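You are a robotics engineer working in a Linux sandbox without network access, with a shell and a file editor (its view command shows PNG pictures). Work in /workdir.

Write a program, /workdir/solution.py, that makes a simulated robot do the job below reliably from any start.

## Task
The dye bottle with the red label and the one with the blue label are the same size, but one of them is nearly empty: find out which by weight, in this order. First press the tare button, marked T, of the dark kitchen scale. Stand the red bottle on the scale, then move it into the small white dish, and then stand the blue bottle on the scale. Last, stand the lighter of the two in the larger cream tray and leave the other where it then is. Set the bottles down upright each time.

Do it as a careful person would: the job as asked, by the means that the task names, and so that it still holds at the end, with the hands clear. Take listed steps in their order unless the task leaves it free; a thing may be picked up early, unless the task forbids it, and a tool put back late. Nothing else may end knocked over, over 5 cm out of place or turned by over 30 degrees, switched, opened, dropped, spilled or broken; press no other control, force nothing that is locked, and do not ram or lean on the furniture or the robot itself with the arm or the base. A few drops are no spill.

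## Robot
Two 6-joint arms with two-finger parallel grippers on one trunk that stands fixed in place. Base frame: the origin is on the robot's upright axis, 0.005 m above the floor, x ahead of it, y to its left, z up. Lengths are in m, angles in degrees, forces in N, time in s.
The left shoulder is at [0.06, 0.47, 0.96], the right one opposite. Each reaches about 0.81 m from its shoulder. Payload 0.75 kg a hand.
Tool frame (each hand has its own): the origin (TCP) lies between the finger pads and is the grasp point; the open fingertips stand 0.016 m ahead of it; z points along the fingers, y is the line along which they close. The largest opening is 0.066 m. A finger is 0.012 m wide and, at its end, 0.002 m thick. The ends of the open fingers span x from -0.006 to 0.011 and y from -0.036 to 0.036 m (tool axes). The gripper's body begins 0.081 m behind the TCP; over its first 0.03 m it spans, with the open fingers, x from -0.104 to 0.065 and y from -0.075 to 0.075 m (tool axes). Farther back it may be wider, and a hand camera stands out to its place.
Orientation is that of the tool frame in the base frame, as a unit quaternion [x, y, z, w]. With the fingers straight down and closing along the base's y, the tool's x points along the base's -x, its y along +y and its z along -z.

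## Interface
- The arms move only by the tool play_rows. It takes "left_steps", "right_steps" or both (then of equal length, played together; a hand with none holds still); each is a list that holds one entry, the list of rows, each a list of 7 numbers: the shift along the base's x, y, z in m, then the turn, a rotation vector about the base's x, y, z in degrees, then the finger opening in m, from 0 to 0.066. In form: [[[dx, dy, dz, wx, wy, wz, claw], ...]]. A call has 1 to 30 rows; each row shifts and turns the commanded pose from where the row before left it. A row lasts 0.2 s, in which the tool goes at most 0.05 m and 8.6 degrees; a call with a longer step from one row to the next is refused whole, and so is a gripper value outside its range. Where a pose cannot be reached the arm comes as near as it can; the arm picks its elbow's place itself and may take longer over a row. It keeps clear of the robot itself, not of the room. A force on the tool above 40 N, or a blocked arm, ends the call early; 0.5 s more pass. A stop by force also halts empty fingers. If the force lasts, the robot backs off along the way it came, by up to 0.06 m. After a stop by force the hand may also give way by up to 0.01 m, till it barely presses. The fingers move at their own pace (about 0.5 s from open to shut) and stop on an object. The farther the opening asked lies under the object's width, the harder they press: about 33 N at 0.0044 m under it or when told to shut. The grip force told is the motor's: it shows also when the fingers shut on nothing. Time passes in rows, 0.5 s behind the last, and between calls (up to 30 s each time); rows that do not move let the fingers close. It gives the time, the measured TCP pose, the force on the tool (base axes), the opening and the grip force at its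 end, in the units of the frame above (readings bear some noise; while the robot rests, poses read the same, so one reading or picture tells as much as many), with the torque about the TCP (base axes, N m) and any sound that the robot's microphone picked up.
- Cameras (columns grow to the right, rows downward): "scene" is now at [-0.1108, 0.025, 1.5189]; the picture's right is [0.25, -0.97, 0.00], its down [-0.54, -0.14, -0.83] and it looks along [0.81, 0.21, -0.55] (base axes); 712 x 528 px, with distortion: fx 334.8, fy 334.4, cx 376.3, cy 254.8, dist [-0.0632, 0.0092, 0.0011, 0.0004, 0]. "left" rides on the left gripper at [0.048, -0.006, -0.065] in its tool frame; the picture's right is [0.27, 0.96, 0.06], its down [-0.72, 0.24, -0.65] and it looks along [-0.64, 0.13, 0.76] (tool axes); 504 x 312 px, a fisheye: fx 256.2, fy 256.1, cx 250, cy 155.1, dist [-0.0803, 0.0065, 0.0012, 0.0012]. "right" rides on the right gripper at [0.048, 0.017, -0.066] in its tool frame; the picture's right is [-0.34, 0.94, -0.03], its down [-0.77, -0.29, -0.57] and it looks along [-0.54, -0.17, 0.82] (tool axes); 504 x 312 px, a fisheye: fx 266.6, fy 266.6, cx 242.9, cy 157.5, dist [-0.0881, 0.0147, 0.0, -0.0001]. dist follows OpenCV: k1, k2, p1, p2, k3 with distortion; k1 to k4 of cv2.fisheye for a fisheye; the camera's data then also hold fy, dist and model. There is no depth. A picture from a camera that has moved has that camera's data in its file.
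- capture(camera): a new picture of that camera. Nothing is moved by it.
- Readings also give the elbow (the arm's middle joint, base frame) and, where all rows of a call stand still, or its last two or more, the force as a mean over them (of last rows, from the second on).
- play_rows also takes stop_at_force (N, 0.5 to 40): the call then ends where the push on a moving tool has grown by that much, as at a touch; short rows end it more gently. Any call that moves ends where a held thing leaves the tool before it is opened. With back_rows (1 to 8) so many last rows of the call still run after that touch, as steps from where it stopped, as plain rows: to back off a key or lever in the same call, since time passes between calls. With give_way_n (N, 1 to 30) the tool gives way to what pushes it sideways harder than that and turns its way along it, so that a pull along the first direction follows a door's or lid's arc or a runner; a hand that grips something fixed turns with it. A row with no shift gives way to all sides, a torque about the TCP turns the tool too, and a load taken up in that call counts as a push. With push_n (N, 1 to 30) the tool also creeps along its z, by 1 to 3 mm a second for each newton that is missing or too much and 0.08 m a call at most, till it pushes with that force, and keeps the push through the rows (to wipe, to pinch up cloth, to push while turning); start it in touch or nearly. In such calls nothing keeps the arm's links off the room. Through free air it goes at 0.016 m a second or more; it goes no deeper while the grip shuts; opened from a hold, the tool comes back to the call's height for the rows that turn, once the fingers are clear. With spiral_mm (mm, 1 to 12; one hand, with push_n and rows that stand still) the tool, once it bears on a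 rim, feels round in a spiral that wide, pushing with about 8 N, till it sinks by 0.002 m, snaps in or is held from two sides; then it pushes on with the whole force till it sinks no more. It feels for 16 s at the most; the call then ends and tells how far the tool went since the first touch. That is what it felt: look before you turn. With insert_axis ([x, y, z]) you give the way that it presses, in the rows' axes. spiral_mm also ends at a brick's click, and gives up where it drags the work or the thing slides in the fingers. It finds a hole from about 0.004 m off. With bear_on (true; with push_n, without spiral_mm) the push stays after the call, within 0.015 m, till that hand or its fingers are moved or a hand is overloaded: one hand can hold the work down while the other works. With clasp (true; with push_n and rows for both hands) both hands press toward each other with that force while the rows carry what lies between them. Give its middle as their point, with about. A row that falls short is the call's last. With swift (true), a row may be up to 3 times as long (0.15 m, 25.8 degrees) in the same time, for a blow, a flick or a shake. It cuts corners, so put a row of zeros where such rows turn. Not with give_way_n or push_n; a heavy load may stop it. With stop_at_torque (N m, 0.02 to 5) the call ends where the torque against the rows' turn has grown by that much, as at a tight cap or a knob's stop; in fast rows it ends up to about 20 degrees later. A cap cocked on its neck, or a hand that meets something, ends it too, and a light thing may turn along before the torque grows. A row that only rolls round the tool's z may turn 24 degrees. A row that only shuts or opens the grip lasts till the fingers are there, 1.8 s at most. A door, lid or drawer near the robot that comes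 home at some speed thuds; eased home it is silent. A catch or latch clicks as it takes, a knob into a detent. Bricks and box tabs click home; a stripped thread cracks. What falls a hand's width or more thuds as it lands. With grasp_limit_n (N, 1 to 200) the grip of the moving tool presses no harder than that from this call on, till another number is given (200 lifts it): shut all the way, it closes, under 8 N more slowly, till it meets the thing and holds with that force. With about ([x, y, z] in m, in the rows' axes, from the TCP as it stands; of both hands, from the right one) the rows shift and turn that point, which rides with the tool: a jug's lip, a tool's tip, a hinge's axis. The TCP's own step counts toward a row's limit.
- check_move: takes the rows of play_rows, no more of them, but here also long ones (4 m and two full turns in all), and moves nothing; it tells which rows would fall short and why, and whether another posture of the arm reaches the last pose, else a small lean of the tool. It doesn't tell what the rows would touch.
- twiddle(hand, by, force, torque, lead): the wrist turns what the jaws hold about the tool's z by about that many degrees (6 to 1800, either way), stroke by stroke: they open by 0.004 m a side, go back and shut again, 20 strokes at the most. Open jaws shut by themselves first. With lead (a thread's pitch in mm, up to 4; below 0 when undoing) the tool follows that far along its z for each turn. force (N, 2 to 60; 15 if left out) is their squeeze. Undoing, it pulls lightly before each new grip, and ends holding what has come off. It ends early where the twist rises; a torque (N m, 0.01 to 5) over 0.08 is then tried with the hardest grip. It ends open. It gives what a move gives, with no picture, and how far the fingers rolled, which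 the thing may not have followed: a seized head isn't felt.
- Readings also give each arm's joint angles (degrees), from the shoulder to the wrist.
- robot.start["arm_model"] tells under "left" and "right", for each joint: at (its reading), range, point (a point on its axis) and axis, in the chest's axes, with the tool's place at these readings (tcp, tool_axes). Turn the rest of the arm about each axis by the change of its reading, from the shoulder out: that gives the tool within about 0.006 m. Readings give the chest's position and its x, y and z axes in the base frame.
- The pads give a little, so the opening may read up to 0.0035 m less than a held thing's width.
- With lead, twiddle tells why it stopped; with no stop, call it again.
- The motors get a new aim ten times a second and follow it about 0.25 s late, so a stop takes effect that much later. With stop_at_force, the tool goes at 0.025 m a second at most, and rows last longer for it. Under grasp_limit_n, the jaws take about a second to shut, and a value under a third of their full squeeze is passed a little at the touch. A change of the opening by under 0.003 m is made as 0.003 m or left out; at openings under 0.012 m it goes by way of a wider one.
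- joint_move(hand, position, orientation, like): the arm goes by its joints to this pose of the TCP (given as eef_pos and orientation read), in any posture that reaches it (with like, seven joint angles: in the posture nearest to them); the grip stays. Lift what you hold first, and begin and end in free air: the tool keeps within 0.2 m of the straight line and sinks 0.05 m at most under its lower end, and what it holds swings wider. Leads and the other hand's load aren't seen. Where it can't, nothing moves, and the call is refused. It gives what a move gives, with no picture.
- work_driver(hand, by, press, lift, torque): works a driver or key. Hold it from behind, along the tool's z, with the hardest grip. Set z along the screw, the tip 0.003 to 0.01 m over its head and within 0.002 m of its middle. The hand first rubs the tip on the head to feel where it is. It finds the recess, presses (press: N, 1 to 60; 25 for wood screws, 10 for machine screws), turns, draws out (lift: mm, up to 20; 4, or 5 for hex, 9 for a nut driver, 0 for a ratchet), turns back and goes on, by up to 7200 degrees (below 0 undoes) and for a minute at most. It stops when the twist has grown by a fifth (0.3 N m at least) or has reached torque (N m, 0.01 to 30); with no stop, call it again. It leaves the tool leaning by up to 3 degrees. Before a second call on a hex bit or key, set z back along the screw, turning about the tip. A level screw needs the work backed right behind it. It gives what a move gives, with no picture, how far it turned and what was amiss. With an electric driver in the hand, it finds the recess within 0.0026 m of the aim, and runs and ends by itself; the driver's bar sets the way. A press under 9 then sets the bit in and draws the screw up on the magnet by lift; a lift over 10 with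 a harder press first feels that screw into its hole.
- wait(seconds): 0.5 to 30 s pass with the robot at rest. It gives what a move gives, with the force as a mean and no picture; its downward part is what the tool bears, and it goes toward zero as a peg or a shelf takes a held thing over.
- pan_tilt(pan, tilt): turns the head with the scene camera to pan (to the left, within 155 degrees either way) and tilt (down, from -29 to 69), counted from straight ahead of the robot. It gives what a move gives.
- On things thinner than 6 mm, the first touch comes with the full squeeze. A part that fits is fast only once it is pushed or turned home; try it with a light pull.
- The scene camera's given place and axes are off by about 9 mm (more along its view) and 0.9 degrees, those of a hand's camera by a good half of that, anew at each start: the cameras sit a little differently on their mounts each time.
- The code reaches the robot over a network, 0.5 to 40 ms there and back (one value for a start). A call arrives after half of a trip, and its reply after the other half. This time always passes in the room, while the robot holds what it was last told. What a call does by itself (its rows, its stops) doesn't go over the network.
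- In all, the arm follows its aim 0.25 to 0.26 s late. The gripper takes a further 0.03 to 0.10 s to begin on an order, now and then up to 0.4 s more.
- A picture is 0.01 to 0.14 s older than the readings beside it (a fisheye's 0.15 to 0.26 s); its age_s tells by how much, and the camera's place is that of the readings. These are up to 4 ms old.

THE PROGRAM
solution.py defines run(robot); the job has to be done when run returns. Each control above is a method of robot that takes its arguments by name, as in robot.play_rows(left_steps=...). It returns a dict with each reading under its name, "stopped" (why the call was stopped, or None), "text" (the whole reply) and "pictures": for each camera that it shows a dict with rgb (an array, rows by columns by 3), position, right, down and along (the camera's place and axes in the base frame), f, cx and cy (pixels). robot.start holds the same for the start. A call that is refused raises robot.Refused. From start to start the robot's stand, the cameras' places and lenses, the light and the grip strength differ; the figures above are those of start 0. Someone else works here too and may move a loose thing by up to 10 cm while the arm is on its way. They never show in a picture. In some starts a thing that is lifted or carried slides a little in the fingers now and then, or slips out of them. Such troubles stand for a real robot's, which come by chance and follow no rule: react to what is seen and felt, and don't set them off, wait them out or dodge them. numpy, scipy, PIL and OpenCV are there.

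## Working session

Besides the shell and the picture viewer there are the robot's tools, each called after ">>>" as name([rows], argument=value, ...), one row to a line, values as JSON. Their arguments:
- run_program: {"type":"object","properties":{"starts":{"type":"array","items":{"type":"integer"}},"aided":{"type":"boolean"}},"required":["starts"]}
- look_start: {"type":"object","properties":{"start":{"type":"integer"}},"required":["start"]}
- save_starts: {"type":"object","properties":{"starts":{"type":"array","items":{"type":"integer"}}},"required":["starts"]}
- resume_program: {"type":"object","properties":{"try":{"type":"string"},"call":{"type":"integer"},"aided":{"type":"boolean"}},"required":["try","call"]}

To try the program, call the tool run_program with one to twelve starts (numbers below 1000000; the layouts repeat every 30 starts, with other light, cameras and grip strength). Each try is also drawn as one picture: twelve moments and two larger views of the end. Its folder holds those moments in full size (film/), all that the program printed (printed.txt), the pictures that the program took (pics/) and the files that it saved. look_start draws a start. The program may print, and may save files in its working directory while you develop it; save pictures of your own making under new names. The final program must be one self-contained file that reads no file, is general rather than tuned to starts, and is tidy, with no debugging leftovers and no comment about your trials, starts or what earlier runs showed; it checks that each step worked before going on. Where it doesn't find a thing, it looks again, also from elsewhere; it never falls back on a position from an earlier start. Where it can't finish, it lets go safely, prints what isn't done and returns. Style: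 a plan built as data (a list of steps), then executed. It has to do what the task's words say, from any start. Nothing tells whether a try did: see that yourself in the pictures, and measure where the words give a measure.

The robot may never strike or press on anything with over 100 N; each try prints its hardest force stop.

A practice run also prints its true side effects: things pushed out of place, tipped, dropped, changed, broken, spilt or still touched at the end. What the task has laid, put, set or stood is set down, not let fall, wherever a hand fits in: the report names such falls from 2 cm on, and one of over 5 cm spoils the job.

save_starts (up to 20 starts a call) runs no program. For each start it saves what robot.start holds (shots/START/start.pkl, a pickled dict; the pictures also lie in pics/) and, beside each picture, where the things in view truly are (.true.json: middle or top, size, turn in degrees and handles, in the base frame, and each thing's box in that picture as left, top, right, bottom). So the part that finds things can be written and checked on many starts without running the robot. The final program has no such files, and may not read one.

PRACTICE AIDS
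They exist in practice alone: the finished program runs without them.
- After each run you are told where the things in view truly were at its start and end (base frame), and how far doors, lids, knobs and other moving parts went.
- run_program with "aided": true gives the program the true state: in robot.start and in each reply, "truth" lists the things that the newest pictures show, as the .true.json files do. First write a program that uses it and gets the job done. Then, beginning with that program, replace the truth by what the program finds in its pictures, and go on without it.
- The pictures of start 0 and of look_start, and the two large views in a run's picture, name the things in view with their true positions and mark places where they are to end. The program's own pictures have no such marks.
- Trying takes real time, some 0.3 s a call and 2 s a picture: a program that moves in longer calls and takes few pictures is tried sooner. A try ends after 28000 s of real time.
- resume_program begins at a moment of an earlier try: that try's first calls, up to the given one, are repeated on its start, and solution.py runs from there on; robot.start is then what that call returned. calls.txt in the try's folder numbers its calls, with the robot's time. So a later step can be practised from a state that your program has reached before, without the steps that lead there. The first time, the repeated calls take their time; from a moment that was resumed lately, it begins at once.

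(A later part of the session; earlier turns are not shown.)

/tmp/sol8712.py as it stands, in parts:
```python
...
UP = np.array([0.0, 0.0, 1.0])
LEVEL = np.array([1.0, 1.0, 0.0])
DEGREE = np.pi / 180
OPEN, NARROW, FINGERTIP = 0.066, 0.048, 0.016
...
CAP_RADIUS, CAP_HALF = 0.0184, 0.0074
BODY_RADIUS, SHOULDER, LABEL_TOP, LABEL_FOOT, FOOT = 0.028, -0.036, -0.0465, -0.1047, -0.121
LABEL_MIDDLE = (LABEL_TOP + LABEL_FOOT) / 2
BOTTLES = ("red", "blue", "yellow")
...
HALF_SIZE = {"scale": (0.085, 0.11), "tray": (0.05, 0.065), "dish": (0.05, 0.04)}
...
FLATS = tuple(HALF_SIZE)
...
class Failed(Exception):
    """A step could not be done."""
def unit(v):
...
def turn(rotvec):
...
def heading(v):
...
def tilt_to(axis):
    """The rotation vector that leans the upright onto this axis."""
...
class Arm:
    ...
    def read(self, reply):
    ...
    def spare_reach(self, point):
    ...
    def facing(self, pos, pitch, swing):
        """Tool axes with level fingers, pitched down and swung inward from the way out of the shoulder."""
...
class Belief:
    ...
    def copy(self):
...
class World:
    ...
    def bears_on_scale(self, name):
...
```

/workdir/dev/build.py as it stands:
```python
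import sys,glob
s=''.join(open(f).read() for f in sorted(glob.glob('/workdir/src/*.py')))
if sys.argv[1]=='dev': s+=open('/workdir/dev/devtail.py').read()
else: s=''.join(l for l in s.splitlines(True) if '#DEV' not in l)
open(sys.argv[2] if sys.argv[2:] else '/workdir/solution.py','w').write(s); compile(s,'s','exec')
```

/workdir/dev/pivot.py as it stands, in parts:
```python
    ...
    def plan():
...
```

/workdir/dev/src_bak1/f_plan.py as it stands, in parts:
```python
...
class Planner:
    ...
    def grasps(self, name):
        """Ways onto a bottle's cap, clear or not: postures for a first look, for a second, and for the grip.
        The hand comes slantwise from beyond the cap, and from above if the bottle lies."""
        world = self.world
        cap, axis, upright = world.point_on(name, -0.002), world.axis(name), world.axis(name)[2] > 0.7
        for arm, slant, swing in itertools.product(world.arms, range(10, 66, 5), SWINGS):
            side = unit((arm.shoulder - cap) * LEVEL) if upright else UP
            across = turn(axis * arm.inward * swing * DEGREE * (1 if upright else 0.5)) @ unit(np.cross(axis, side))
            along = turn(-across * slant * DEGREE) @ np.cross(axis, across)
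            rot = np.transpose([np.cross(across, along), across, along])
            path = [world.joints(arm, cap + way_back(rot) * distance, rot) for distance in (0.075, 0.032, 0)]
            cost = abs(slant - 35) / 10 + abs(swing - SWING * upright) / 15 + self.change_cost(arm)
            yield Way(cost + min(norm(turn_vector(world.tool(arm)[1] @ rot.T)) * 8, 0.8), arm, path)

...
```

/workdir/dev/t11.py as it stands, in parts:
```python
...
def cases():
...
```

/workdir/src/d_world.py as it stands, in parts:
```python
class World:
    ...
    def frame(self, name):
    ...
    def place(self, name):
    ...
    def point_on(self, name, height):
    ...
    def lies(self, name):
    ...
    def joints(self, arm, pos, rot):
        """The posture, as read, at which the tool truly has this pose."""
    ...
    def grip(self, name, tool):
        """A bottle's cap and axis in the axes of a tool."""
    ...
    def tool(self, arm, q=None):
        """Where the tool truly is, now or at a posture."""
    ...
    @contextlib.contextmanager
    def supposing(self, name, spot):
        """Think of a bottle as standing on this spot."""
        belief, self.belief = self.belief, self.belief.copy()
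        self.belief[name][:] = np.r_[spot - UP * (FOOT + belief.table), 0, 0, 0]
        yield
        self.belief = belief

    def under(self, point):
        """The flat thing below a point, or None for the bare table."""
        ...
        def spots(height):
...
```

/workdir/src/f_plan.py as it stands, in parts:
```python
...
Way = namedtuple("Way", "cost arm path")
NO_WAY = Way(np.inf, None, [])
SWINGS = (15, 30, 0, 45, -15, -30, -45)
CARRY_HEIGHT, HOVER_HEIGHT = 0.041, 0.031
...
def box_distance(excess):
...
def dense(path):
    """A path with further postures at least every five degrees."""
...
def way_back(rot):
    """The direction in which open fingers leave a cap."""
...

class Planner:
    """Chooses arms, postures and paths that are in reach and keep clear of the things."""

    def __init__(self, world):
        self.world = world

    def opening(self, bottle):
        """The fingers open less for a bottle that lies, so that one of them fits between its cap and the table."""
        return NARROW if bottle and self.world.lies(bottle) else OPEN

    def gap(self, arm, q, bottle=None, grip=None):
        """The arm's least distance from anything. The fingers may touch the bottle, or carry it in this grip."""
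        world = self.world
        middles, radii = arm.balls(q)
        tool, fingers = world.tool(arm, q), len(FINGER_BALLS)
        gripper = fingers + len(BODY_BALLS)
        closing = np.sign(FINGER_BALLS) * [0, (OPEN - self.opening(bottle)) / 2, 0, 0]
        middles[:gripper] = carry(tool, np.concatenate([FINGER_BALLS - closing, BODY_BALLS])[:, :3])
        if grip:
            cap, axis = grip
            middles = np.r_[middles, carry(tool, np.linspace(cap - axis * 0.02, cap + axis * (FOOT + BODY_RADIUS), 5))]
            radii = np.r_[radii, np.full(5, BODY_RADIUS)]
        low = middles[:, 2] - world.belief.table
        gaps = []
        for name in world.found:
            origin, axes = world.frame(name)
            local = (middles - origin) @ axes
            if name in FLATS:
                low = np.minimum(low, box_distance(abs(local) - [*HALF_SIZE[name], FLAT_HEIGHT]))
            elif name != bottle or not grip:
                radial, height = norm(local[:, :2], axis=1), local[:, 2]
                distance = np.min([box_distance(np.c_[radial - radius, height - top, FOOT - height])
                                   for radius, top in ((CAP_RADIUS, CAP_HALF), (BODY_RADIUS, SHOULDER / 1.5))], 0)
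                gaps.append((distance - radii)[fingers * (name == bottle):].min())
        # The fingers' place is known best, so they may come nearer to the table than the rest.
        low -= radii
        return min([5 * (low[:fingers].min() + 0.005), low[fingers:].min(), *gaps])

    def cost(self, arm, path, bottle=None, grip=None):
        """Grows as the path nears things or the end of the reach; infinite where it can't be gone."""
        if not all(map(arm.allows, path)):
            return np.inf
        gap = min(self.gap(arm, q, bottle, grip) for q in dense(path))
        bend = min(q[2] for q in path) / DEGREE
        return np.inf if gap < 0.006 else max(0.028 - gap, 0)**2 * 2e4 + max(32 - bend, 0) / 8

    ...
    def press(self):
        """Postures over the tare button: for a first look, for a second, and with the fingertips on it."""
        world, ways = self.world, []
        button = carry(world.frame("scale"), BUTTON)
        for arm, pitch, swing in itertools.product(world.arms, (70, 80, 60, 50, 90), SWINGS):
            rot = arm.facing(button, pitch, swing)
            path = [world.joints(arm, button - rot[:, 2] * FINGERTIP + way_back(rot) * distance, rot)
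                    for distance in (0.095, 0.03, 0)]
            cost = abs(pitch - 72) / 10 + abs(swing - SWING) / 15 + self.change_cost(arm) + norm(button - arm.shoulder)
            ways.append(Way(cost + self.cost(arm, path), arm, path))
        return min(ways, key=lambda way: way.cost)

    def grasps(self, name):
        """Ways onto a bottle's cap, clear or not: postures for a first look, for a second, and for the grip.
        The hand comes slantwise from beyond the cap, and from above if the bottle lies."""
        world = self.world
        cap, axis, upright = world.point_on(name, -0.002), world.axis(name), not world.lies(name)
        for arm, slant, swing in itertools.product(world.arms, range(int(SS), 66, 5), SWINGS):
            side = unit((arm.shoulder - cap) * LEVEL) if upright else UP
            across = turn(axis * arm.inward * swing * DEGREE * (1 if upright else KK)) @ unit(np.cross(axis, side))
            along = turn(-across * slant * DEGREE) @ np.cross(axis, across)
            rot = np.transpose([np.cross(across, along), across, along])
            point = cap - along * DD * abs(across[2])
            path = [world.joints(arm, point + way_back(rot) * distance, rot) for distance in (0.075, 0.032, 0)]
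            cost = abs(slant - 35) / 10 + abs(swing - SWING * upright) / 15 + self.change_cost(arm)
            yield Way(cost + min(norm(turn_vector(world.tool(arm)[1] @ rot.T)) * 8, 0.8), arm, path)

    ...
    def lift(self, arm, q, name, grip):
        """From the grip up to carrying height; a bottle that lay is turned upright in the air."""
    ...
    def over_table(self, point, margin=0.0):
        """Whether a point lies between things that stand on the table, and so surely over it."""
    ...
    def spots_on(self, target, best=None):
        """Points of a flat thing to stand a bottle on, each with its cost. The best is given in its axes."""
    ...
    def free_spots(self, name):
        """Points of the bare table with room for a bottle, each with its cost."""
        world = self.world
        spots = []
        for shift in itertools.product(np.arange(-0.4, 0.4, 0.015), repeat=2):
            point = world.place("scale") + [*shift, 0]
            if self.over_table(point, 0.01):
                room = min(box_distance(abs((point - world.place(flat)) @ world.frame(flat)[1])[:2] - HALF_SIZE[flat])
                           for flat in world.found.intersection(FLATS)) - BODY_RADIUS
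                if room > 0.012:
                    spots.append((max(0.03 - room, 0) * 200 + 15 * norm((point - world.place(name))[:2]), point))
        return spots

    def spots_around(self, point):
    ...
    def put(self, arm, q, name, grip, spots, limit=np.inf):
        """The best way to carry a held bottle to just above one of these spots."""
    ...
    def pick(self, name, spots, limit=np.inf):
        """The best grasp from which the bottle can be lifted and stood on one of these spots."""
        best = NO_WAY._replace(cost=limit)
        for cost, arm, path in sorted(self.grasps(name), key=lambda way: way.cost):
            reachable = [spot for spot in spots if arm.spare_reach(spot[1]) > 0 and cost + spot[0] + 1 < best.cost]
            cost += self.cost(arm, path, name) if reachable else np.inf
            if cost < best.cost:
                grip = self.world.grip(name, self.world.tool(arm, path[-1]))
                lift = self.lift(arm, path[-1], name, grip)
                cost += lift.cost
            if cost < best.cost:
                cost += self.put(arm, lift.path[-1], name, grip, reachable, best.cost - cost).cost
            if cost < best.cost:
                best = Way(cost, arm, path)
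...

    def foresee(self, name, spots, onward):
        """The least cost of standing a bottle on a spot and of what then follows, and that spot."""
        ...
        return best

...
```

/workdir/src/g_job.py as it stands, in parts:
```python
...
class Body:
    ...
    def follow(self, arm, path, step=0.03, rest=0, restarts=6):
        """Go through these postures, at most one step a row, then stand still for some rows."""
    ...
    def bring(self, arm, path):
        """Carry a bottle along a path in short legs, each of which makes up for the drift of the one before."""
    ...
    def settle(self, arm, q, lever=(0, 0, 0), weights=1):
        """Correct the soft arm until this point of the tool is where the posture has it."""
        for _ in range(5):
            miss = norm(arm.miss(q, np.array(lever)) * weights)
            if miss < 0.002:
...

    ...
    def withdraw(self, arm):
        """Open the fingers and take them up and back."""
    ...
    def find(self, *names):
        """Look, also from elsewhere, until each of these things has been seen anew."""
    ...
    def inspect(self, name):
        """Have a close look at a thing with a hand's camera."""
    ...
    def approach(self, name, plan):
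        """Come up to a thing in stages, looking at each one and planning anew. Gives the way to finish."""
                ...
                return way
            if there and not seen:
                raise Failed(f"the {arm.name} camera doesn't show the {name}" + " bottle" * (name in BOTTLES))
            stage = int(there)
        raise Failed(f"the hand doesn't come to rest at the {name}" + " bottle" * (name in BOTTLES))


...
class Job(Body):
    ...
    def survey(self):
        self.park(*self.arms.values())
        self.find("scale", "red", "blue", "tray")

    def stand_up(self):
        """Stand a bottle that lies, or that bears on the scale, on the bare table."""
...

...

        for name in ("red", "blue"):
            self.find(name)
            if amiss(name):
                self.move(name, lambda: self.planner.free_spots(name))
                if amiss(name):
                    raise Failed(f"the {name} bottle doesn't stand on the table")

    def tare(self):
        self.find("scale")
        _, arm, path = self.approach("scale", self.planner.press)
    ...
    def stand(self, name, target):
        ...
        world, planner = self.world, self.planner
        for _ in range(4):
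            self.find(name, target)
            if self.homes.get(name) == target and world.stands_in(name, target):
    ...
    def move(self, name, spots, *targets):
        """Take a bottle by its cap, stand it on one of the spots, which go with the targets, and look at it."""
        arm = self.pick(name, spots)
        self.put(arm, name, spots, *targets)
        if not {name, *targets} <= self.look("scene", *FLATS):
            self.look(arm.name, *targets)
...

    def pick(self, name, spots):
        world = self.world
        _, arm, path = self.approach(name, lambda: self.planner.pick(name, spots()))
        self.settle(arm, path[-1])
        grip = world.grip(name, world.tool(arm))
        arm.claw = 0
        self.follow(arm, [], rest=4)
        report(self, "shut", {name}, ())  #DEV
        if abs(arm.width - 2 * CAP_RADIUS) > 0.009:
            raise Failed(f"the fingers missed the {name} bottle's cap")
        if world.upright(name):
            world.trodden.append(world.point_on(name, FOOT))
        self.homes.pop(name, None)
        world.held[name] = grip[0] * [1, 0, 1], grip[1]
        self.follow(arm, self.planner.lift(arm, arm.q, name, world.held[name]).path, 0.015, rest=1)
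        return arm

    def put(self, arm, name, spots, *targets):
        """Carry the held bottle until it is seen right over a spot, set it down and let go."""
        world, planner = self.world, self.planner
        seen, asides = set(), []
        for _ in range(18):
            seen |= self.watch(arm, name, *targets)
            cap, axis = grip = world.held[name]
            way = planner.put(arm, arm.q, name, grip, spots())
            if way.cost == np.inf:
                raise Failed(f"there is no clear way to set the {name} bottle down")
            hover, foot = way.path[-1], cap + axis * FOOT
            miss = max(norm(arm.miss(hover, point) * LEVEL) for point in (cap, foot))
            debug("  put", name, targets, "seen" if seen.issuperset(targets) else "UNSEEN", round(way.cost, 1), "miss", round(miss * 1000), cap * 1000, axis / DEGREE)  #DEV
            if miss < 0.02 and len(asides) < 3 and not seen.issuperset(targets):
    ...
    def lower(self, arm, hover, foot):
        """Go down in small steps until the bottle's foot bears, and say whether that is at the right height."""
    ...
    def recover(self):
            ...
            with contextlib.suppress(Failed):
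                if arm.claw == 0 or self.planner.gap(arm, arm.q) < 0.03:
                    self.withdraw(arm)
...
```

```bash
cd /workdir; python3 - <<'E'
import sys; sys.path.insert(0,'dev'); from sub import sub
sub('f_plan.py','range(int(SS), 66, 5)','range(10, 66, 5)')
sub('f_plan.py','else KK)','else 1.15)')
sub('f_plan.py','along * DD *','along * 0.01 *')
sub('d_world.py','''    def supposing(self, name, spot):
        """Think of a bottle as standing on this spot."""
        belief, self.belief = self.belief, self.belief.copy()
        self.belief[name][:] = np.r_[spot - UP * (FOOT + belief.table), 0, 0, 0]
''','''    def supposing(self, name, foot, axis=UP):
        """Think of a bottle as being elsewhere."""
        belief, self.belief = self.belief, self.belief.copy()
        self.belief[name][:] = np.r_[foot - axis * FOOT - UP * belief.table, tilt_to(axis)]
''')
sub('f_plan.py','''            if self.over_table(point, 0.01):
                room = min(box_distance(abs((point - world.place(flat)) @ world.frame(flat)[1])[:2] - HALF_SIZE[flat])
                           for flat in world.found.intersection(FLATS)) - BODY_RADIUS
                if room > 0.012:
                    spots.append((max(0.03 - room, 0) * 200 + 15 * norm((point - world.place(name))[:2]), point))
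        return spots
''','''            if self.over_table(point, 0.01) and (room := self.room_at(point)) > 0.012:
                spots.append((max(0.03 - room, 0) * 200 + 15 * norm((point - world.place(name))[:2]), point))
        return spots

    def room_at(self, point):
        """How far a bottle's side would be from the flat things if its axis ran through this point."""
        world = self.world
        return min(box_distance(abs((point - world.place(flat)) @ world.frame(flat)[1])[:2] - HALF_SIZE[flat])
                   for flat in world.found.intersection(FLATS)) - BODY_RADIUS
''')
sub('f_plan.py','''    def foresee(self, name, spots, onward):''','''    def body_grasps(self, name):
        """Clear ways onto the label of a bottle that lies, slantwise from beyond its foot."""
        world = self.world
        middle, axis = world.point_on(name, LABEL_MIDDLE), world.axis(name)
        for arm, slant, roll in itertools.product(world.arms, (20, 35, 50, 60), (0, 12, -12)):
            rot = gripping(axis, UP, roll, -slant)
            path = [world.joints(arm, middle + UP * 0.002 + way_back(rot) * distance, rot) for distance in (0.09, 0.055, 0)]
            if (cost := self.cost(arm, path, name, opening=OPEN)) < np.inf:
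                yield Way(cost + abs(roll) / 6 + abs(slant - 35) / 15, arm, path)

    def berths(self, name):
        """Other places for a bottle to lie in, the nearest first: their cost, its middle and its axis there."""
        world, berths = self.world, []
        middle, axis = world.point_on(name, LABEL_MIDDLE), unit(world.axis(name) * LEVEL)
        for (_, spot), angle in itertools.product(self.free_spots(name)[::2] + self.spots_on("scale")[::2], range(-90, 91, 15)):
            turned = turn(UP * angle * DEGREE) @ axis
            if world.under(spot) or min(self.room_at(spot + turned * along) for along in (-0.035, 0.03, 0.06)) > 0.003:
                berths.append((20 * norm(spot - middle) + abs(angle) / 45, spot + UP * BODY_RADIUS, turned))
        return sorted(berths, key=lambda berth: berth[0])

    def turn_round(self, name):
        """A way to take a lying bottle by its label and lay it where its cap can be taken."""
        world = self.world
        old, grasps = (world.point_on(name, LABEL_MIDDLE), gripping(world.axis(name), UP, 0, 0)), list(self.body_grasps(name))
        best = NO_WAY
        for extra, middle, axis in self.berths(name):
            ways = [NO_WAY]
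            for cost, arm, path in grasps:
                if cost + extra + 3 < best.cost:
                    (pos, rot), spin = world.tool(arm, path[-1]), gripping(axis, UP, 0, 0) @ old[1].T
                    end = middle + spin @ (pos - old[0])
                    up = [world.joints(arm, pos + UP * CARRY_HEIGHT, rot), world.joints(arm, end + UP * CARRY_HEIGHT, spin @ rot)]
                    down = world.joints(arm, end, spin @ rot)
                    cost += self.cost(arm, up, name, world.grip(name, (pos, rot)))
                    if cost + extra + 3 < best.cost:
                        with world.supposing(name, middle + axis * (FOOT - LABEL_MIDDLE), axis):
                            ways.append(Way(cost + extra + self.cost(arm, [down], name, opening=OPEN), arm, [*path, *up, down]))
            way = min(ways, key=lambda way: way.cost)
            if way.cost + 3 < best.cost:
                with world.supposing(name, middle + axis * (FOOT - LABEL_MIDDLE), axis):
                    cost = way.cost + self.pick(name, self.free_spots(name)[::9], min(best.cost - way.cost, 25)).cost
                if cost < best.cost:
                    best = way._replace(cost=cost)
                    if cost < 20: break
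        return best

    def foresee(self, name, spots, onward):''')
sub('f_plan.py','''class Planner:''','''def gripping(axis, side, roll, slant):
    """Tool axes for coming at a bottle from one side, rolled round its axis and slanted toward its foot."""
    across = turn(axis * roll * DEGREE) @ unit(np.cross(axis, side))
    along = turn(-across * slant * DEGREE) @ np.cross(axis, across)
    return np.transpose([np.cross(across, along), across, along])


class Planner:''')
sub('f_plan.py','''            across = turn(axis * arm.inward * swing * DEGREE * (1 if upright else 1.15)) @ unit(np.cross(axis, side))
            along = turn(-across * slant * DEGREE) @ np.cross(axis, across)
            rot = np.transpose([np.cross(across, along), across, along])
            point = cap - along * 0.01 * abs(across[2])
''','''            rot = gripping(axis, side, arm.inward * swing * (1 if upright else 1.15), slant)
            point = cap - rot[:, 2] * 0.01 * abs(rot[2, 1])
''')
sub('f_plan.py','def gap(self, arm, q, bottle=None, grip=None):','def gap(self, arm, q, bottle=None, grip=None, opening=OPEN):')
sub('f_plan.py','(OPEN - self.opening(bottle)) / 2','(OPEN - opening) / 2')
sub('f_plan.py','def cost(self, arm, path, bottle=None, grip=None):','def cost(self, arm, path, bottle=None, grip=None, opening=OPEN):')
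sub('f_plan.py','self.gap(arm, q, bottle, grip) for','self.gap(arm, q, bottle, grip, opening) for')
sub('f_plan.py','cost += self.cost(arm, path, name) if reachable','cost += self.cost(arm, path, name, opening=self.opening(name)) if reachable')
sub('f_plan.py','return NARROW if bottle and self.world.lies(bottle) else OPEN','return NARROW if self.world.lies(bottle) else OPEN')
E
cat > dev/t13.py <<'E'
from t11 import *
ok=[];bad=[];T=[]
for n,(k,j,w,P,c,yaw) in enumerate(cases()):
    if n%2!=int(sys.argv[1]): continue
    w.trodden[:]=[]
    good=P.pick('red',P.spots_on(['scale','dish','tray','tray'][j%4])[::3]+P.free_spots('red')[::9]).cost<np.inf
    if not good:
        t=time.time(); way=P.turn_round('red'); T.append(time.time()-t); good=way.cost<np.inf
        bad.append(f'{k}:'+'/'.join(f"{norm((c-a.shoulder)[:2])*100:.0f},{(np.degrees(yaw-heading(c-a.shoulder))+180)%360-180:.0f}" for a in w.arms if norm((c-a.shoulder)[:2])<.9)*(not good)+f'[{len(list(P.body_grasps("red")))},{way.cost:.0f}]')
    ok.append(good)
print(sys.argv[1:],len(ok),np.mean(ok),np.percentile(T,[50,90,100])); print(' '.join(bad))
E
cd dev; export OMP_NUM_THREADS=1; (timeout 570 python3 t13.py 0 & timeout 570 python3 t13.py 1; wait)
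```

```text
['0'] 112 0.7767857142857143 [ 0.4 18.2 30.6]
0:63,-77/72,-165[0,inf] 1:[9,16] 1:[6,12] 2:[3,22] 2:69,66[0,inf] 3:[5,16] 4:51,-174/80,96[0,inf] 4:[5,17] 4:[2,21] 7:[7,11] 7:41,-171[0,inf] 7:[2,19] 8:[3,17] 8:74,1/83,-72[0,inf] 9:[1,20] 10:53,153/88,74[0,inf] 11:[9,19] 11:[1,20] 12:[9,19] 13:76,118/78,43[0,inf] 13:[5,18] 14:[8,19] 14:[6,19] 14:[2,16] 16:71,-61/75,-141[0,inf] 17:76,4/85,-68[0,inf] 19:79,8/83,-63[0,inf] 19:70,52[0,inf] 20:[4,19] 21:83,93/88,27[0,inf] 21:71,177/74,97[0,inf] 22:72,51/85,-22[1,inf] 22:70,56/86,-17[0,inf] 23:79,-50/69,-128[0,inf] 23:74,-67/67,-150[0,inf] 24:74,1/74,-77[0,inf] 24:[5,17] 25:[3,32] 25:81,-3/82,-73[0,inf] 26:58,153/78,67[0,inf] 26:74,51[0,inf] 27:70,71/90,-1[0,inf] 28:[1,35] 28:51,151/83,66[0,inf] 29:72,47[0,inf] 29:69,74[0,inf]
```

```bash
cd /workdir; python3 - <<'E'
import sys; sys.path.insert(0,'dev'); from sub import sub
s=open('src/f_plan.py').read()
a=s.index('    def body_grasps('); b=s.index('    def foresee(')
s=s[:a]+'''    def berths(self, name):
        """Places where a bottle could lie, as its middle and its turn from now: those with the handiest cap first."""
        world, berths = self.world, []
        for _, spot in self.free_spots(name)[::3] + self.spots_on("scale")[::2]:
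            for angle in range(-90, 91, 15):
                axis = unit(turn(UP * angle * DEGREE) @ world.axis(name) * LEVEL)
                if world.under(spot) or min(self.room_at(spot + axis * along) for along in (-0.035, 0.03, 0.06)) > 0:
                    reach = max(arm.spare_reach(spot + axis * 0.17) for arm in world.arms)
                    berths.append((norm(spot - world.place(name)) - 3 * reach, spot + UP * BODY_RADIUS, axis))
        return [berth[1:] for berth in sorted(berths, key=lambda berth: berth[0])]

    def turn_round(self, name):
        """A way to take a lying bottle by its label and carry it over a place where its cap can be taken."""
        world, berths = self.world, self.berths(name)
        old_middle, old_axes = world.point_on(name, LABEL_MIDDLE), gripping(world.axis(name), UP, 0, 0)
        ways = [way._replace(cost=way.cost + self.cost(way.arm, way.path, name))
                for way in self.grasps(name, LABEL_MIDDLE, range(-60, 16, 15))]
        for cost, arm, path in sorted(ways, key=lambda way: way.cost)[:6]:
            pos, rot = world.tool(arm, path[-1])
            grip, raised = world.grip(name, (pos, rot)), world.joints(arm, pos + UP * CARRY_HEIGHT, rot)
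            for middle, axis in berths if cost < np.inf else ():
                spin = gripping(axis, UP, 0, 0) @ old_axes.T
                over, down = (world.joints(arm, middle + spin @ (pos - old_middle) + UP * rise, spin @ rot)
                              for rise in (CARRY_HEIGHT, 0))
                if self.cost(arm, [over], name, grip) < np.inf and self.cost(arm, [raised, over], name, grip) < np.inf:
                    with world.supposing(name, middle + axis * (FOOT - LABEL_MIDDLE), axis):
                        if self.cost(arm, [down], name) < np.inf and any(
                                self.cost(way.arm, way.path, name, opening=NARROW) < 5 for way in self.grasps(name)):
                            return Way(cost, arm, [*path, *dense([raised, over])])
        return NO_WAY

'''+s[b:]
open('src/f_plan.py','w').write(s)
sub('f_plan.py','''    def grasps(self, name):
        """Ways onto a bottle's cap, clear or not: postures for a first look, for a second, and for the grip.
        The hand comes slantwise from beyond the cap, and from above if the bottle lies."""
        world = self.world
        cap, axis, upright = world.point_on(name, -0.002), world.axis(name), not world.lies(name)
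        for arm, slant, swing in itertools.product(world.arms, range(10, 66, 5), SWINGS):
            side = unit((arm.shoulder - cap) * LEVEL) if upright else UP
            rot = gripping(axis, side, arm.inward * swing * (1 if upright else 1.15), slant)
            point = cap - rot[:, 2] * 0.01 * abs(rot[2, 1])
            path = [world.joints(arm, point + way_back(rot) * distance, rot) for distance in (0.075, 0.032, 0)]
            cost = abs(slant - 35) / 10''','''    def grasps(self, name, height=-0.002, slants=range(10, 66, 5)):
        """Ways onto a bottle, clear or not: postures for a first look, for a second, and for the grip.
        The hand comes slantwise onto the cap unless told otherwise, and from above if the bottle lies."""
        world = self.world
        middle, axis, upright = world.point_on(name, height), world.axis(name), not world.lies(name)
        stages = (0.085, 0.045, 0.005) if height < SHOULDER else (0.075, 0.032, 0)
        for arm, slant, swing in itertools.product(world.arms, slants, SWINGS):
            side = unit((arm.shoulder - middle) * LEVEL) if upright else UP
            rot = gripping(axis, side, arm.inward * swing * (1 if upright else 1.15), slant)
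            point = middle - rot[:, 2] * 0.01 * abs(rot[2, 1])
            path = [world.joints(arm, point + way_back(rot) * distance, rot) for distance in stages]
            cost = abs(abs(slant) - 35) / 10''')
E
sed -i 's/\[{len(list(P.body_grasps("red")))},/[/' dev/t13.py
cd dev; export OMP_NUM_THREADS=1; (timeout 570 python3 t13.py 0 & timeout 570 python3 t13.py 1; wait)
```

```text
['0'] 112 0.875 [0.4 1.2 3.2]
0:63,-77/72,-165[inf] 1:[3] 1:[3] 2:[4] 2:[8] 3:[3] 4:[8] 4:[4] 4:75,11[inf] 7:[3] 7:[7] 7:[4] 8:[3] 8:[7] 9:[5] 10:[8] 11:[3] 11:[4] 12:[3] 13:[7] 13:[4] 14:[3] 14:[3] 14:[3] 16:[5] 17:76,4/85,-68[inf] 19:79,8/83,-63[inf] 19:70,52[inf] 20:[3] 21:83,93/88,27[inf] 21:71,177/74,97[inf] 22:[5] 22:[5] 23:79,-50/69,-128[inf] 23:74,-67/67,-150[inf] 24:[7] 24:[4] 25:[5] 25:81,-3/82,-73[inf] 26:58,153/78,67[inf] 26:74,51[inf] 27:[5] 28:[5] 28:[10] 29:72,47[inf] 29:69,74[inf]
['1'] 111 0.9009009009009009 [0.4 0.9 3.3]
1:[3] 1:[3] 4:63,-97/67,170[inf] 5:[4] 6:[4] 6:[6] 7:[7] 8:[3] 10:[3] 10:[4] 10:[3] 11:[3] 12:[3] 13:[5] 13:74,-59[inf] 14:[3] 15:[4] 15:79,7/81,-65[inf] 16:[5] 16:77,10/75,-67[inf] 17:[3] 19:73,57[inf] 19:65,103/87,28[inf] 21:[5] 21:78,-88[inf] 21:73,-126/66,149[inf] 22:[8] 23:[5] 23:[4] 26:[12] 27:[5] 27:67,49/77,-33[inf] 28:[4] 28:64,95/89,21[inf] 28:[4] 29:76,-13/81,-86[inf]
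```

```bash
cd /workdir; export OMP_NUM_THREADS=1; DBG=scale python3 dev/rp.py 023_start208 1 | cut -c1-160; cp dev/m.png dev/m2.png;  DBG=scale python3 dev/rp.py 023_start207 1 | cut -c1-160; python3 -c "
import cv2,numpy as np
a,b=cv2.imread('dev/m.png'),cv2.imread('dev/m2.png'); cv2.imwrite('dev/m.png',cv2.resize(np.hstack([a,b]),None,fx=.75,fy=.75))"
```

```text
0    new place scene ('scale', 80, 80, 2, None)
     scene True ('scale', 80, 80, 2, None) [ 404.  105.    0.    0.    0. -137.] 
    new place scene ('red', 108, 108, 4, None)
    new place scene ('blue', 107, 107, 3, None)
    new place scene ('yellow', 108, 108, 4, None)
    new place scene ('tray', 0.74, 48, 0, None)
    new place scene ('dish', 0.78, 50, 0, None)
 look 13s scene  S T[-5,-3,-8] D[-5,-4,-8] R B[-6,-3,-7] Y 
1     left False ('scale', 21, 21, 0, None) [ 406.  105.    0.    0.    0. -138.] 
     looks wrong scale [405. 106. 904.] 39 False
     looks wrong scale [404.  68. 904.] -48 False
     left False ('scale', 18, 56, 6, None) [ 446.  108.    0.    0.    0. -227.] 
 look 20s left  no-scale T[-6,-5,-11] D[-5,-5,-11] R[-5,-5,-10] Y[-4,-6,-10] [0, 0, 0, 1, 2, -1]
0    new place scene ('scale', 80, 80, 2, None)
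     scene True ('scale', 80, 80, 2, None) [ 440.   98.    0.    0.    0. -131.] 
    new place scene ('red', 107, 107, 4, None)
    new place scene ('blue', 109, 109, 4, None)
    new place scene ('yellow', 109, 109, 4, None)
    new place scene ('tray', 0.7, 48, 0, None)
    new place scene ('dish', 0.72, 44, 0, None)
 look 16s scene  S T[8,-25,12] D[5,-26,12] R B[9,-24,13] Y 
1     left False ('scale', 1, 40, 0, None) [ 421.   93.    0.    0.    0. -132.] 
     looks wrong scale [414. 120. 931.] -135 False
     looks wrong scale [403. 105. 931.] -147 False
     looks wrong scale [417. 121. 931.] 48 False
     looks wrong scale [394.  91. 931.] -159 False
     looks wrong scale [414. 120. 931.] -135 False
     left False ('scale', 20, 29, 5, None) [ 422.  135.    0.    0.    0. -123.] 
     looks wrong scale [349. 157. 931.] -90 False
     looks wrong scale [325.  46. 931.] 3 False
 look 24s left  no-scale no-tray no-dish [0, 0, 0, 0, 0, 0]
```

View /workdir/dev/m.png

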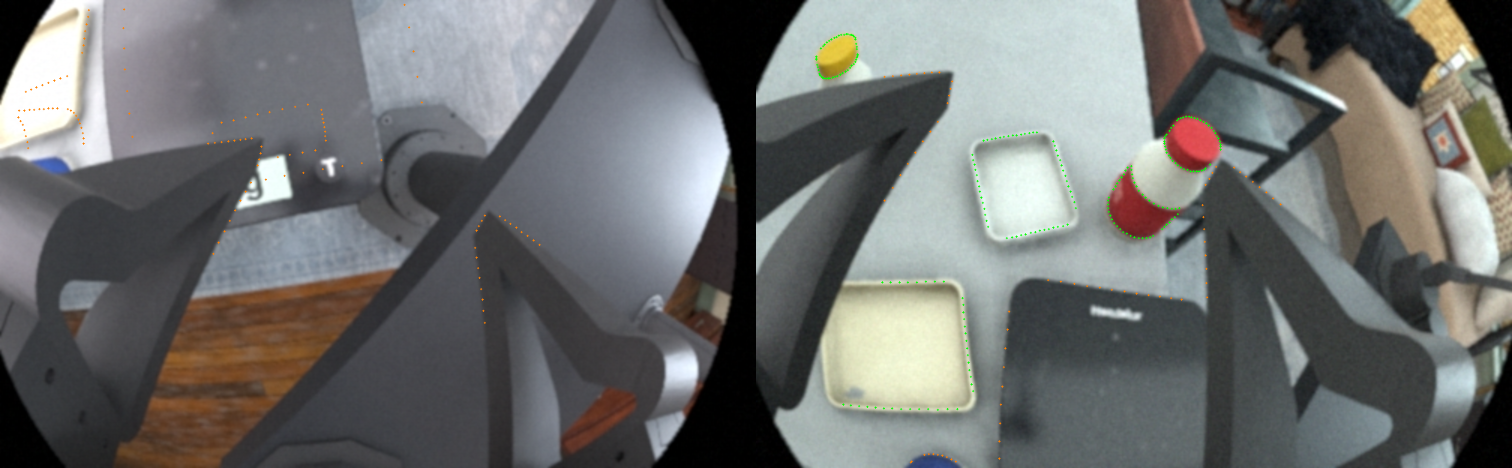

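```bash
cd /workdir; export OMP_NUM_THREADS=1; grep -av "^   go" runs/023_start208/out.txt | cut -c1-150 | sed -n 8,34p; DBG=scale python3 dev/rp.py 023_start208 2 3 | cut -c1-160 | tail -22; python3 -c "
import cv2,numpy as np
a=cv2.imread('dev/m.png'); cv2.imwrite('dev/m.png',cv2.resize(a,None,fx=.75,fy=.75))"
```

```text
 look 13s scene  S T[-5,-3,-8] D[-5,-4,-8] R B[-6,-3,-7] Y 
STEP have both bottles upright and the scale empty
STEP press the tare button
  way scale left 2.1 [ -50.8   14.2  100.5   -8.4   46.5 -157. ] pitch 70.0
 look 20s left  no-scale T[-6,-5,-11] D[-5,-5,-11] R[-5,-5,-10] Y[-4,-6,-10] [0, 0, 0, 1, 2, -1]
  way scale left 0.6 [ -50.8   15.8   98.6   -8.1   49.3 -155.9] pitch 72.0
 look 24s left  no-scale [0, 0, 0, 0, 1, -1]
 look 24s scene  S[-6,-5,-11] T[-5,-5,-11] D[-5,-5,-11] R[-5,-6,-10] Y 
TROUBLE the left camera doesn't show the scale
    new place scene ('scale', 80, 80, 2, None)
    new place scene ('red', 108, 108, 4, None)
    new place scene ('blue', 107, 107, 3, None)
    new place scene ('yellow', 108, 108, 4, None)
    new place scene ('tray', 0.74, 48, 0, None)
    new place scene ('dish', 0.78, 50, 0, None)
 look 30s scene  S T[-6,-3,-8] D[-6,-3,-8] R B[-6,-3,-7] Y 
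  way scale left 1.6 [ -50.8   14.1  100.6   -8.5   46.5 -157. ] pitch 69.0
 look 37s left  S[0,6,-5] [-2, -3, -1, -1, 1, -1]
  way scale left 0.6 [ -49.3   13.2  100.9   -6.6   47.4 -157.2] pitch 70.0
 look 39s left  S[-1,5,-5] [-2, -2, -1, -1, 1, -1]
   press [-0.8 -1.   5.2] 0
   press [1.8 1.3 2. ] 0
   press [-0.  -0.8 -0.1] 1
   press [-0.3 -0.5 -1.9] 2
   press [-0.2 -0.6 -2.7] 4
 look 49s left  S[-1,5,-5] [-2, -3, -1, -3, 1, -2]
 look 51s left  S[-2,4,-5] B[-1,3,-5] [0, -1, 0, -1, 2, -1]
    new place scene ('blue', 107, 107, 3, None)
    new place scene ('yellow', 108, 108, 4, None)
    new place scene ('tray', 0.74, 48, 0, None)
    new place scene ('dish', 0.78, 50, 0, None)
 look 13s scene  S T[-5,-3,-8] D[-5,-4,-8] R B[-6,-3,-7] Y 
1     left False ('scale', 21, 21, 0, None) [ 406.  105.    0.    0.    0. -138.] 
     looks wrong scale [405. 106. 904.] 39 False
     looks wrong scale [404.  68. 904.] -48 False
     left False ('scale', 18, 56, 6, None) [ 446.  108.    0.    0.    0. -227.] 
 look 20s left  no-scale T[-6,-5,-11] D[-5,-5,-11] R[-5,-5,-10] Y[-4,-6,-10] [0, 0, 0, 1, 2, -1]
2     left False ('scale', 8, 28, 2, None) [ 405.  104.    0.    0.    0. -138.] 
     left False ('scale', 16, 18, 2, None) [ 414.  120.    0.    0.    0. -138.] 
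     left False ('scale', 17, 18, 3, None) [ 406.  106.    0.    0.    0. -149.] 
     looks wrong scale [392.  99. 904.] -159 False
     looks wrong scale [379. 118. 904.] -57 False
     looks wrong scale [334. 166. 904.] -87 False
     left False ('scale', 16, 18, 2, None) [ 414.  120.    0.    0.    0. -138.] 
     looks wrong scale [337.  83. 904.] -81 False
     looks wrong scale [336.  43. 904.] -96 False
 look 24s left  no-scale no-tray no-dish [0, 0, 0, 0, 1, -1]
3     scene True ('scale', 51, 54, 3, 3) [ 405.  103.    0.    0.    0. -137.] 
 look 24s scene  S[-6,-5,-11] T[-5,-5,-11] D[-5,-5,-11] R[-5,-6,-10] Y 
```

View /workdir/dev/m.png

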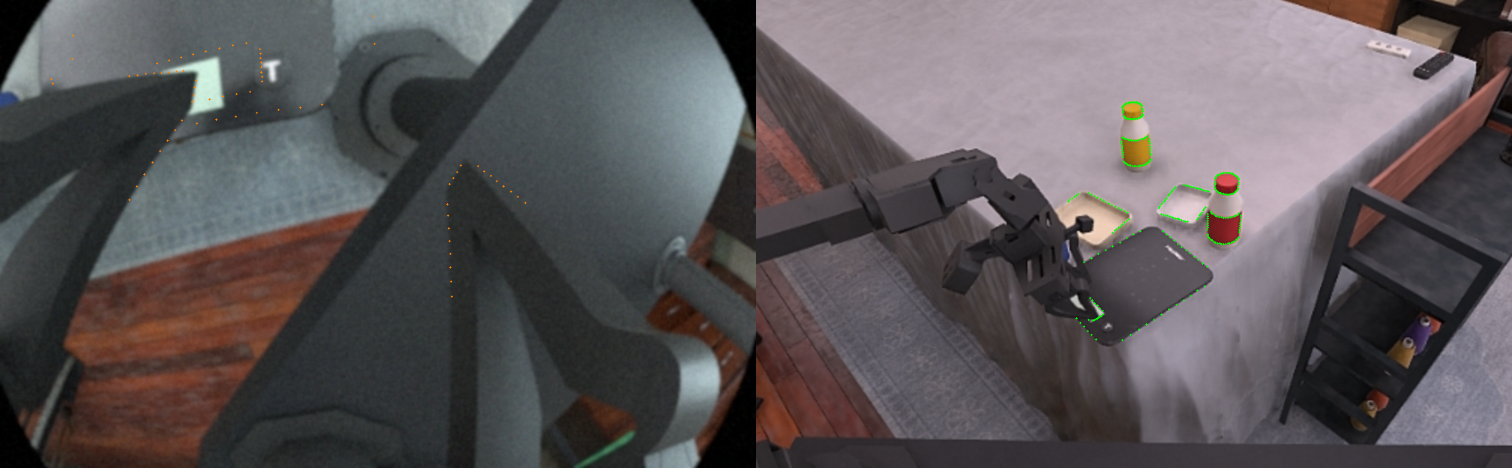

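```bash
cd /workdir; python3 - <<'E'
import sys; sys.path.insert(0,'dev'); from sub import sub
sub('f_plan.py','''            path = [world.joints(arm, button - rot[:, 2] * FINGERTIP + way_back(rot) * distance, rot)
                    for distance in (0.095, 0.03, 0)]
''','''            path = [world.joints(arm, button - rot[:, 2] * FINGERTIP + way_back(rot) * distance, axes)
                    for distance, axes in ((0.095, arm.facing(button, pitch - 18, swing)), (0.03, rot), (0, rot))]
''')
sub('g_job.py','''            if there and not seen:
                raise Failed(f"the {arm.name} camera doesn't show the {name}" + " bottle" * (name in BOTTLES))
            stage = int(there)
''','''            if there and not seen:
                self.inspect(name)
                way = plan()
            stage = int(there and seen)
''')
sub('g_job.py','''        self.find("scale", "red", "blue", "tray")
''','''        self.find("scale", "red", "blue", "tray")
        self.inspect("scale")
''')
sub('g_job.py','''        world = self.world

        def amiss(name):
            return not world.upright(name) or world.bears_on_scale(name)

        for name in ("red", "blue"):
            self.find(name)
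            if amiss(name):
                self.move(name, lambda: self.planner.free_spots(name))
                if amiss(name):
                    raise Failed(f"the {name} bottle doesn't stand on the table")
''','''        for name in ("red", "blue"):
            for _ in range(4):
                self.find(name)
                if self.world.upright(name) and not self.world.bears_on_scale(name):
                    break
                self.move(name, lambda: self.planner.free_spots(name))
            else:
                raise Failed(f"the {name} bottle doesn't stand on the table")
''')
sub('g_job.py','''        for _ in range(4):
            self.find(name, target)''','''        for _ in range(5):
            self.find(name, target)''')
sub('g_job.py','''        arm = self.pick(name, spots)
        self.put(arm, name, spots, *targets)
''','''        if self.world.lies(name) and self.planner.pick(name, spots()).cost == np.inf:
            arm = self.turn_round(name)
        else:
            arm = self.pick(name, spots)
            self.put(arm, name, spots, *targets)
''')
sub('g_job.py','''    def pick(self, name, spots):
        world = self.world
        _, arm, path = self.approach(name, lambda: self.planner.pick(name, spots()))
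        self.settle(arm, path[-1])
        grip = world.grip(name, world.tool(arm))
''','''    def pick(self, name, spots):
        planner = self.planner
        _, arm, path = self.approach(name, lambda: planner.pick(name, spots()))
        if arm.claw != planner.opening(name):
            arm.claw = planner.opening(name)
            self.follow(arm, [], rest=1)
        self.grasp(arm, path[-1], name, CAP_RADIUS)
        self.follow(arm, planner.lift(arm, arm.q, name, self.world.held[name]).path, 0.015, rest=1)
        return arm

    def turn_round(self, name):
        """Bring the cap of a bottle that lies within reach."""
        world = self.world
        _, arm, path = self.approach(name, lambda: self.planner.turn_round(name))
        self.grasp(arm, path[2], name, BODY_RADIUS)
        cap, axis = world.held[name]
        underside = cap + axis * LABEL_MIDDLE - UP @ world.tool(arm)[1] * BODY_RADIUS
        self.bring(arm, path[3:4])
        self.bring(arm, path[4:])
        self.settle(arm, path[-1], underside)
        self.lower(arm, path[-1], underside)
        self.withdraw(arm)
        return arm

    def grasp(self, arm, q, name, radius):
        """Go to this posture and shut the fingers on the bottle, which has this radius there."""
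        world = self.world
        self.settle(arm, q)
        grip = world.grip(name, world.tool(arm))
''')
sub('g_job.py','''        if abs(arm.width - 2 * CAP_RADIUS) > 0.009:
            raise Failed(f"the fingers missed the {name} bottle's cap")
''','''        if abs(arm.width - 2 * radius) > 0.009:
            raise Failed(f"the fingers missed the {name} bottle")
''')
sub('g_job.py','''        self.follow(arm, self.planner.lift(arm, arm.q, name, world.held[name]).path, 0.015, rest=1)
        return arm
''','')
sub('g_job.py','if arm.claw == 0 or self.planner.gap','if arm.claw < OPEN or self.planner.gap')
E
python3 dev/build.py dev; grep -n "15[0-9].[0-9] s\|14[0-9].[0-9] s" runs/019_start67/calls.txt; grep -a -B3 -A8 "slipped" runs/019_start67/out.txt | cut -c1-120
```

```text
119:119 140.2 s play_rows
120:120 140.9 s play_rows
121:121 142.5 s play_rows
122:122 143.8 s play_rows
123:123 143.8 s capture
124:124 144.5 s capture
125:125 147.1 s play_rows
126:126 148.6 s play_rows
127:127 150.1 s play_rows
128:128 152.9 s play_rows
129:129 152.9 s capture
130:130 159.7 s play_rows
131:131 159.8 s capture
 look 144s scene  S[-2,-1,2] T[-1,-1,2] D[-1,-1,2] R[-2,0,3]t1/2 B[-2,-1,2] Y[0,-2,2] 
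  put red ('tray',) seen 3.5 miss 186 [ 0.6  0.8 -3.2] [ 43.8   1.6 -36.9]
   go right 5 [ 1.4  2.6 -0.8] [-2.4  0.3 -3.8] 0.0 stopped in row 5 (right hand): the held thing left the tool; the com
TROUBLE the bottle slipped out of the fingers
   go right 3  [-3.1  0.5 -3.2] 0.0658   
   go right 5 [ 1.5 -1.6  1.4] [ 2.2 -0.3 -8.1] 0.0658   
   go right 11 [1.1 3.6 6.6] [ 2.7 -1.1 -6.9] 0.0658   
    new place scene ('scale', 65, 80, 5, None)
    new place scene ('red', 95, 95, 3, None)
    new place scene ('blue', 109, 109, 4, None)
    new place scene ('yellow', 96, 110, 11, None)
    new place scene ('tray', 0.66, 40, 0, None)
```

>>> resume_program(try="023_start207", call=54, aided=true)

```text
start 207: the program ran to its end; ended at 392 s after 191 calls; force stops 0; side effects: none; picture: runs/024_start207/film.png
truly, at the start (base frame, m): kitchen scale tare button middle [0.315, 0.13, 0.938], slid to -0.0 (shut 0.0, open 0.002); dye bottle middle [0.522, -0.027, 0.981], turned 153.0 degrees; kitchen scale pan top [0.429, 0.103, 0.937], turned -131.0 degrees; gem dish top [0.598, 0.034, 0.922], turned 143.0 degrees; dye bottle middle [0.477, 0.267, 0.981], turned 146.0 degrees; finished work tray top [0.569, 0.216, 0.922], turned 130.0 degrees; dye bottle cap middle [0.477, 0.267, 1.039], turned 146.0 degrees; kitchen scale middle [0.416, 0.115, 0.928], turned -131.0 degrees; dye bottle cap middle [0.522, -0.027, 1.039], turned 153.0 degrees; finished work tray middle [0.569, 0.216, 0.928], turned 130.0 degrees; gem dish middle [0.598, 0.034, 0.928], turned 143.0 degrees
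truly, at the end (base frame, m): kitchen scale tare button middle [0.315, 0.13, 0.938], slid to -0.0 (shut 0.0, open 0.002); dye bottle middle [0.568, 0.215, 0.985], turned -123.0 degrees; kitchen scale pan top [0.429, 0.103, 0.937], turned -131.0 degrees; gem dish top [0.598, 0.034, 0.922], turned 143.0 degrees; dye bottle middle [0.43, 0.103, 0.999], turned 128.0 degrees; finished work tray top [0.569, 0.216, 0.922], turned 130.0 degrees
truly, parts that move: kitchen scale tare button slides from 0 (shut) to 2 (open) mm: -0 at the start, -0 to 2 on the way, -0 at the end
The red bottle weighs 71 g.
The blue bottle weighs 196 g.
Done.
```

```bash
cd /workdir; grep -av "^   go\|new place" runs/024_start207/out.txt | cut -c1-130 | head -72
```

```text
STEP find the things
 look 0s scene  S T[10,-23,12] D[4,-25,12] R B[9,-23,13] Y 
 look 112s left  S[-2,-9,-3] no-tray D[-4,-11,-3] R[-4,-12,-4]t91/90 [2, -4, 3, 1, 3, -1]
 look 115s left  S[3,-3,-5] no-tray D[2,-6,-5] R[1,-6,-7]t91/90 Y[4,-9,-4] [0, -8, 1, -1, 4, 0]
STEP have both bottles upright and the scale empty
  way red right 19.0 [  22.5   61.6   38.    56.2   58.  -150.3] pitch 33.0
 look 140s right  no-scale T[-1,1,-2] D[-5,1,-2] R[-6,1,-4]t91/90 Y[-2,-2,-1] [9, -7, -3, -2, -4, 1]
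  way red right 10.5 [  31.5   57.6   35.    21.2   56.  -117. ] pitch 52.0
 look 168s right  S[-2,2,-3] T[-1,1,-3] D[-2,2,-3] R[-3,2,-3]t91/90 B[-2,1,-2] Y[-2,1,-2] [1, -4, 0, 2, -2, 2]
  way red right 13.4 [  25.8   57.4   43.2   49.3   49.6 -147.7] pitch 37.0
 look 172s right  S[-3,2,-4] T[-2,1,-4] D[-2,2,-4] R[-3,2,-4]t90/90 B[-3,1,-2] Y[-3,2,-2] [4, -4, 3, 3, -1, 2]
  way red right 11.9 [  25.8   58.1   42.    48.4   51.7 -147. ] pitch 38.0
 look 176s right  T[-2,1,-4] R[-3,2,-4]t90/90 B[-3,1,-3] Y[-3,2,-3] [4, -5, 3, 3, -1, 2]
 look 184s shut  R[-4,1,-3]t90/91 
 look 202s right  T[-2,3,-5] R[-5,3,-1]t2/3 B[-3,2,-4] Y[-4,3,-4] [4, -6, 3, 0, 1, 3]
 look 202s scene  S[-3,3,-5] T[-2,3,-5] D[-3,3,-5] R[-5,2,-2]t2/3 B[-3,2,-3] Y[-3,3,-3] 
  put red () seen 3.8 miss 10 [0.2 0.3 6.6] [ 54.    0.4 -19.2]
 look 206s right  T[-2,3,-5] R[-6,3,-2] B[-3,2,-4] Y[-4,3,-3] [5, -6, 3, 0, 1, 3]
 look 206s scene  S[-3,3,-5] T[-2,4,-5] D[-3,3,-5] R[-6,3,-3] B[-3,3,-4] Y[-3,3,-3] 
  put red () seen 0.0 miss 1 [-0.1  0.6  6.5] [ 54.    0.5 -19.2]
   lower 30.0 0.8 [0,-1]
   lower 24.6 -1.4 [1,0]
   lower 20.3 -0.3 [0,-1]
   lower 17.7 1.4 [0,0]
   lower 14.5 0.8 [0,1]
   lower 9.3 -1.2 [-1,1]
   lower 5.7 0.4 [0,-1]
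   lower 1.7 0.0 [-2,1]
   lower 1.3 3.6 [0,1]
   lower 1.3 4.0 [0,0]
 look 219s scene  S[-3,3,-5] T[-2,4,-5] D[-3,3,-5] R[-4,2,-3] B[-3,3,-4] Y[-3,3,-3] 
STEP press the tare button
  way scale left 1.6 [ -49.8   16.2   96.2   -6.2   52.  -158.2] pitch 73.0
 look 229s left  S[-3,3,-4] [-4, -2, 1, 0, 3, 0]
  way scale left 0.6 [ -49.7   15.5   96.8   -7.1   51.6 -157.5] pitch 72.0
 look 231s left  S[-3,4,-4] [-6, -4, -2, 0, 2, 0]
   press [-0.7 -0.4  4.8] 0
   press [-0.4 -1.   2.6] 1
   press [-0.  -0.8 -1.2] 0
   press [ 0.7 -0.5 -1.9] 2
   press [ 0.6 -0.6 -3.7] 4
   press [ 0.6 -0.7 -3.7] 7
 look 241s left  S[-2,4,-4] T[-1,4,-4] [-5, -2, 0, 1, 3, 0]
 look 243s left  S[-2,4,-4] B[-2,3,-3] [-4, -2, 1, 1, 3, 0]
display 0 0.98 [1. 1.]
 look 245s left  S[-2,4,-4] T[-1,3,-4] B[-2,3,-3] [-4, -2, 2, 1, 3, 0]
display 0 0.98 [1. 1.]
STEP stand the red bottle on the scale and read its weight
 look 245s scene  S[-3,4,-4] T[-2,3,-4] D[-3,3,-4] R[-2,2,-3] Y[-3,3,-3] 
  way red right 2.1 [ 30.6  46.8  47.1  26.3  37.  144. ] pitch 36.0
 look 254s right  S[-3,4,-4] T[-1,3,-4] D[-2,3,-4] R[-3,2,-3] B[-2,3,-3] [2, -4, 1, 2, 1, 3]
  way red right 0.7 [ 31.1  46.   48.2  23.   35.3 146.9] pitch 36.0
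 look 256s right  S[-3,4,-4] T[-2,3,-4] D[-2,3,-4] R[-3,2,-2] B[-2,3,-3] [3, -4, 1, 2, 1, 3]
 look 260s shut  R[-4,1,-2] 
 look 261s right  S[-3,4,-4] T[-1,3,-4] R[-3,2,-2] B[-2,3,-3] Y[-2,3,-3] [3, -3, 1, 2, 1, 3]
 look 261s scene  S[-3,4,-4] T[-1,4,-4] D[-2,3,-4] R[-4,2,-2] B[-2,3,-3] Y[-2,3,-3] 
  put red ('scale',) seen 0.2 miss 269 [ 1.8  0.2 -0.9] [ 46.9   0.7 -32.9]
 look 269s right  no-scale T[-2,3,-4] R[-4,3,0] B[-2,3,-3] Y[-2,3,-3] [3, -2, 4, 2, 2, 3]
 look 269s scene  S[-3,3,-4] T[-1,4,-4] no-dish R[-4,2,-1] B[-2,3,-3] Y[-2,3,-3] 
  put red ('scale',) seen 0.2 miss 1 [ 1.1  0.3 -0.5] [ 47.4   1.1 -32.1]
   lower 10.6 -0.3 [0,0]
   lower 5.9 -0.7 [0,1]
   lower 1.1 -0.8 [2,2]
   lower 0.8 3.6 [2,2]
   lower 0.7 4.0 [1,0]
 look 278s scene  S[-3,3,-4] T[-1,4,-4] no-dish R[-3,2,-2] B[-2,3,-3] Y[-2,3,-3] 
 look 278s right  S[-3,4,-4] T[-2,3,-4] R[-2,2,-3] B[-2,3,-3] Y[-2,3,-3] [3, -2, 1, 2, 2, 3]
display 71 0.96 [0.8 0.7]
 look 281s right  S[-3,4,-4] R[-2,2,-3] B[-2,3,-3] Y[-2,3,-3] [3, -2, 1, 2, 1, 3]
display 71 0.96 [0.8 0.7]
STEP move the red bottle into the dish
 look 281s scene  S[-3,3,-4] T[-2,4,-4] no-dish R[-2,2,-3] B[-2,3,-3] Y[-2,3,-3] 
```

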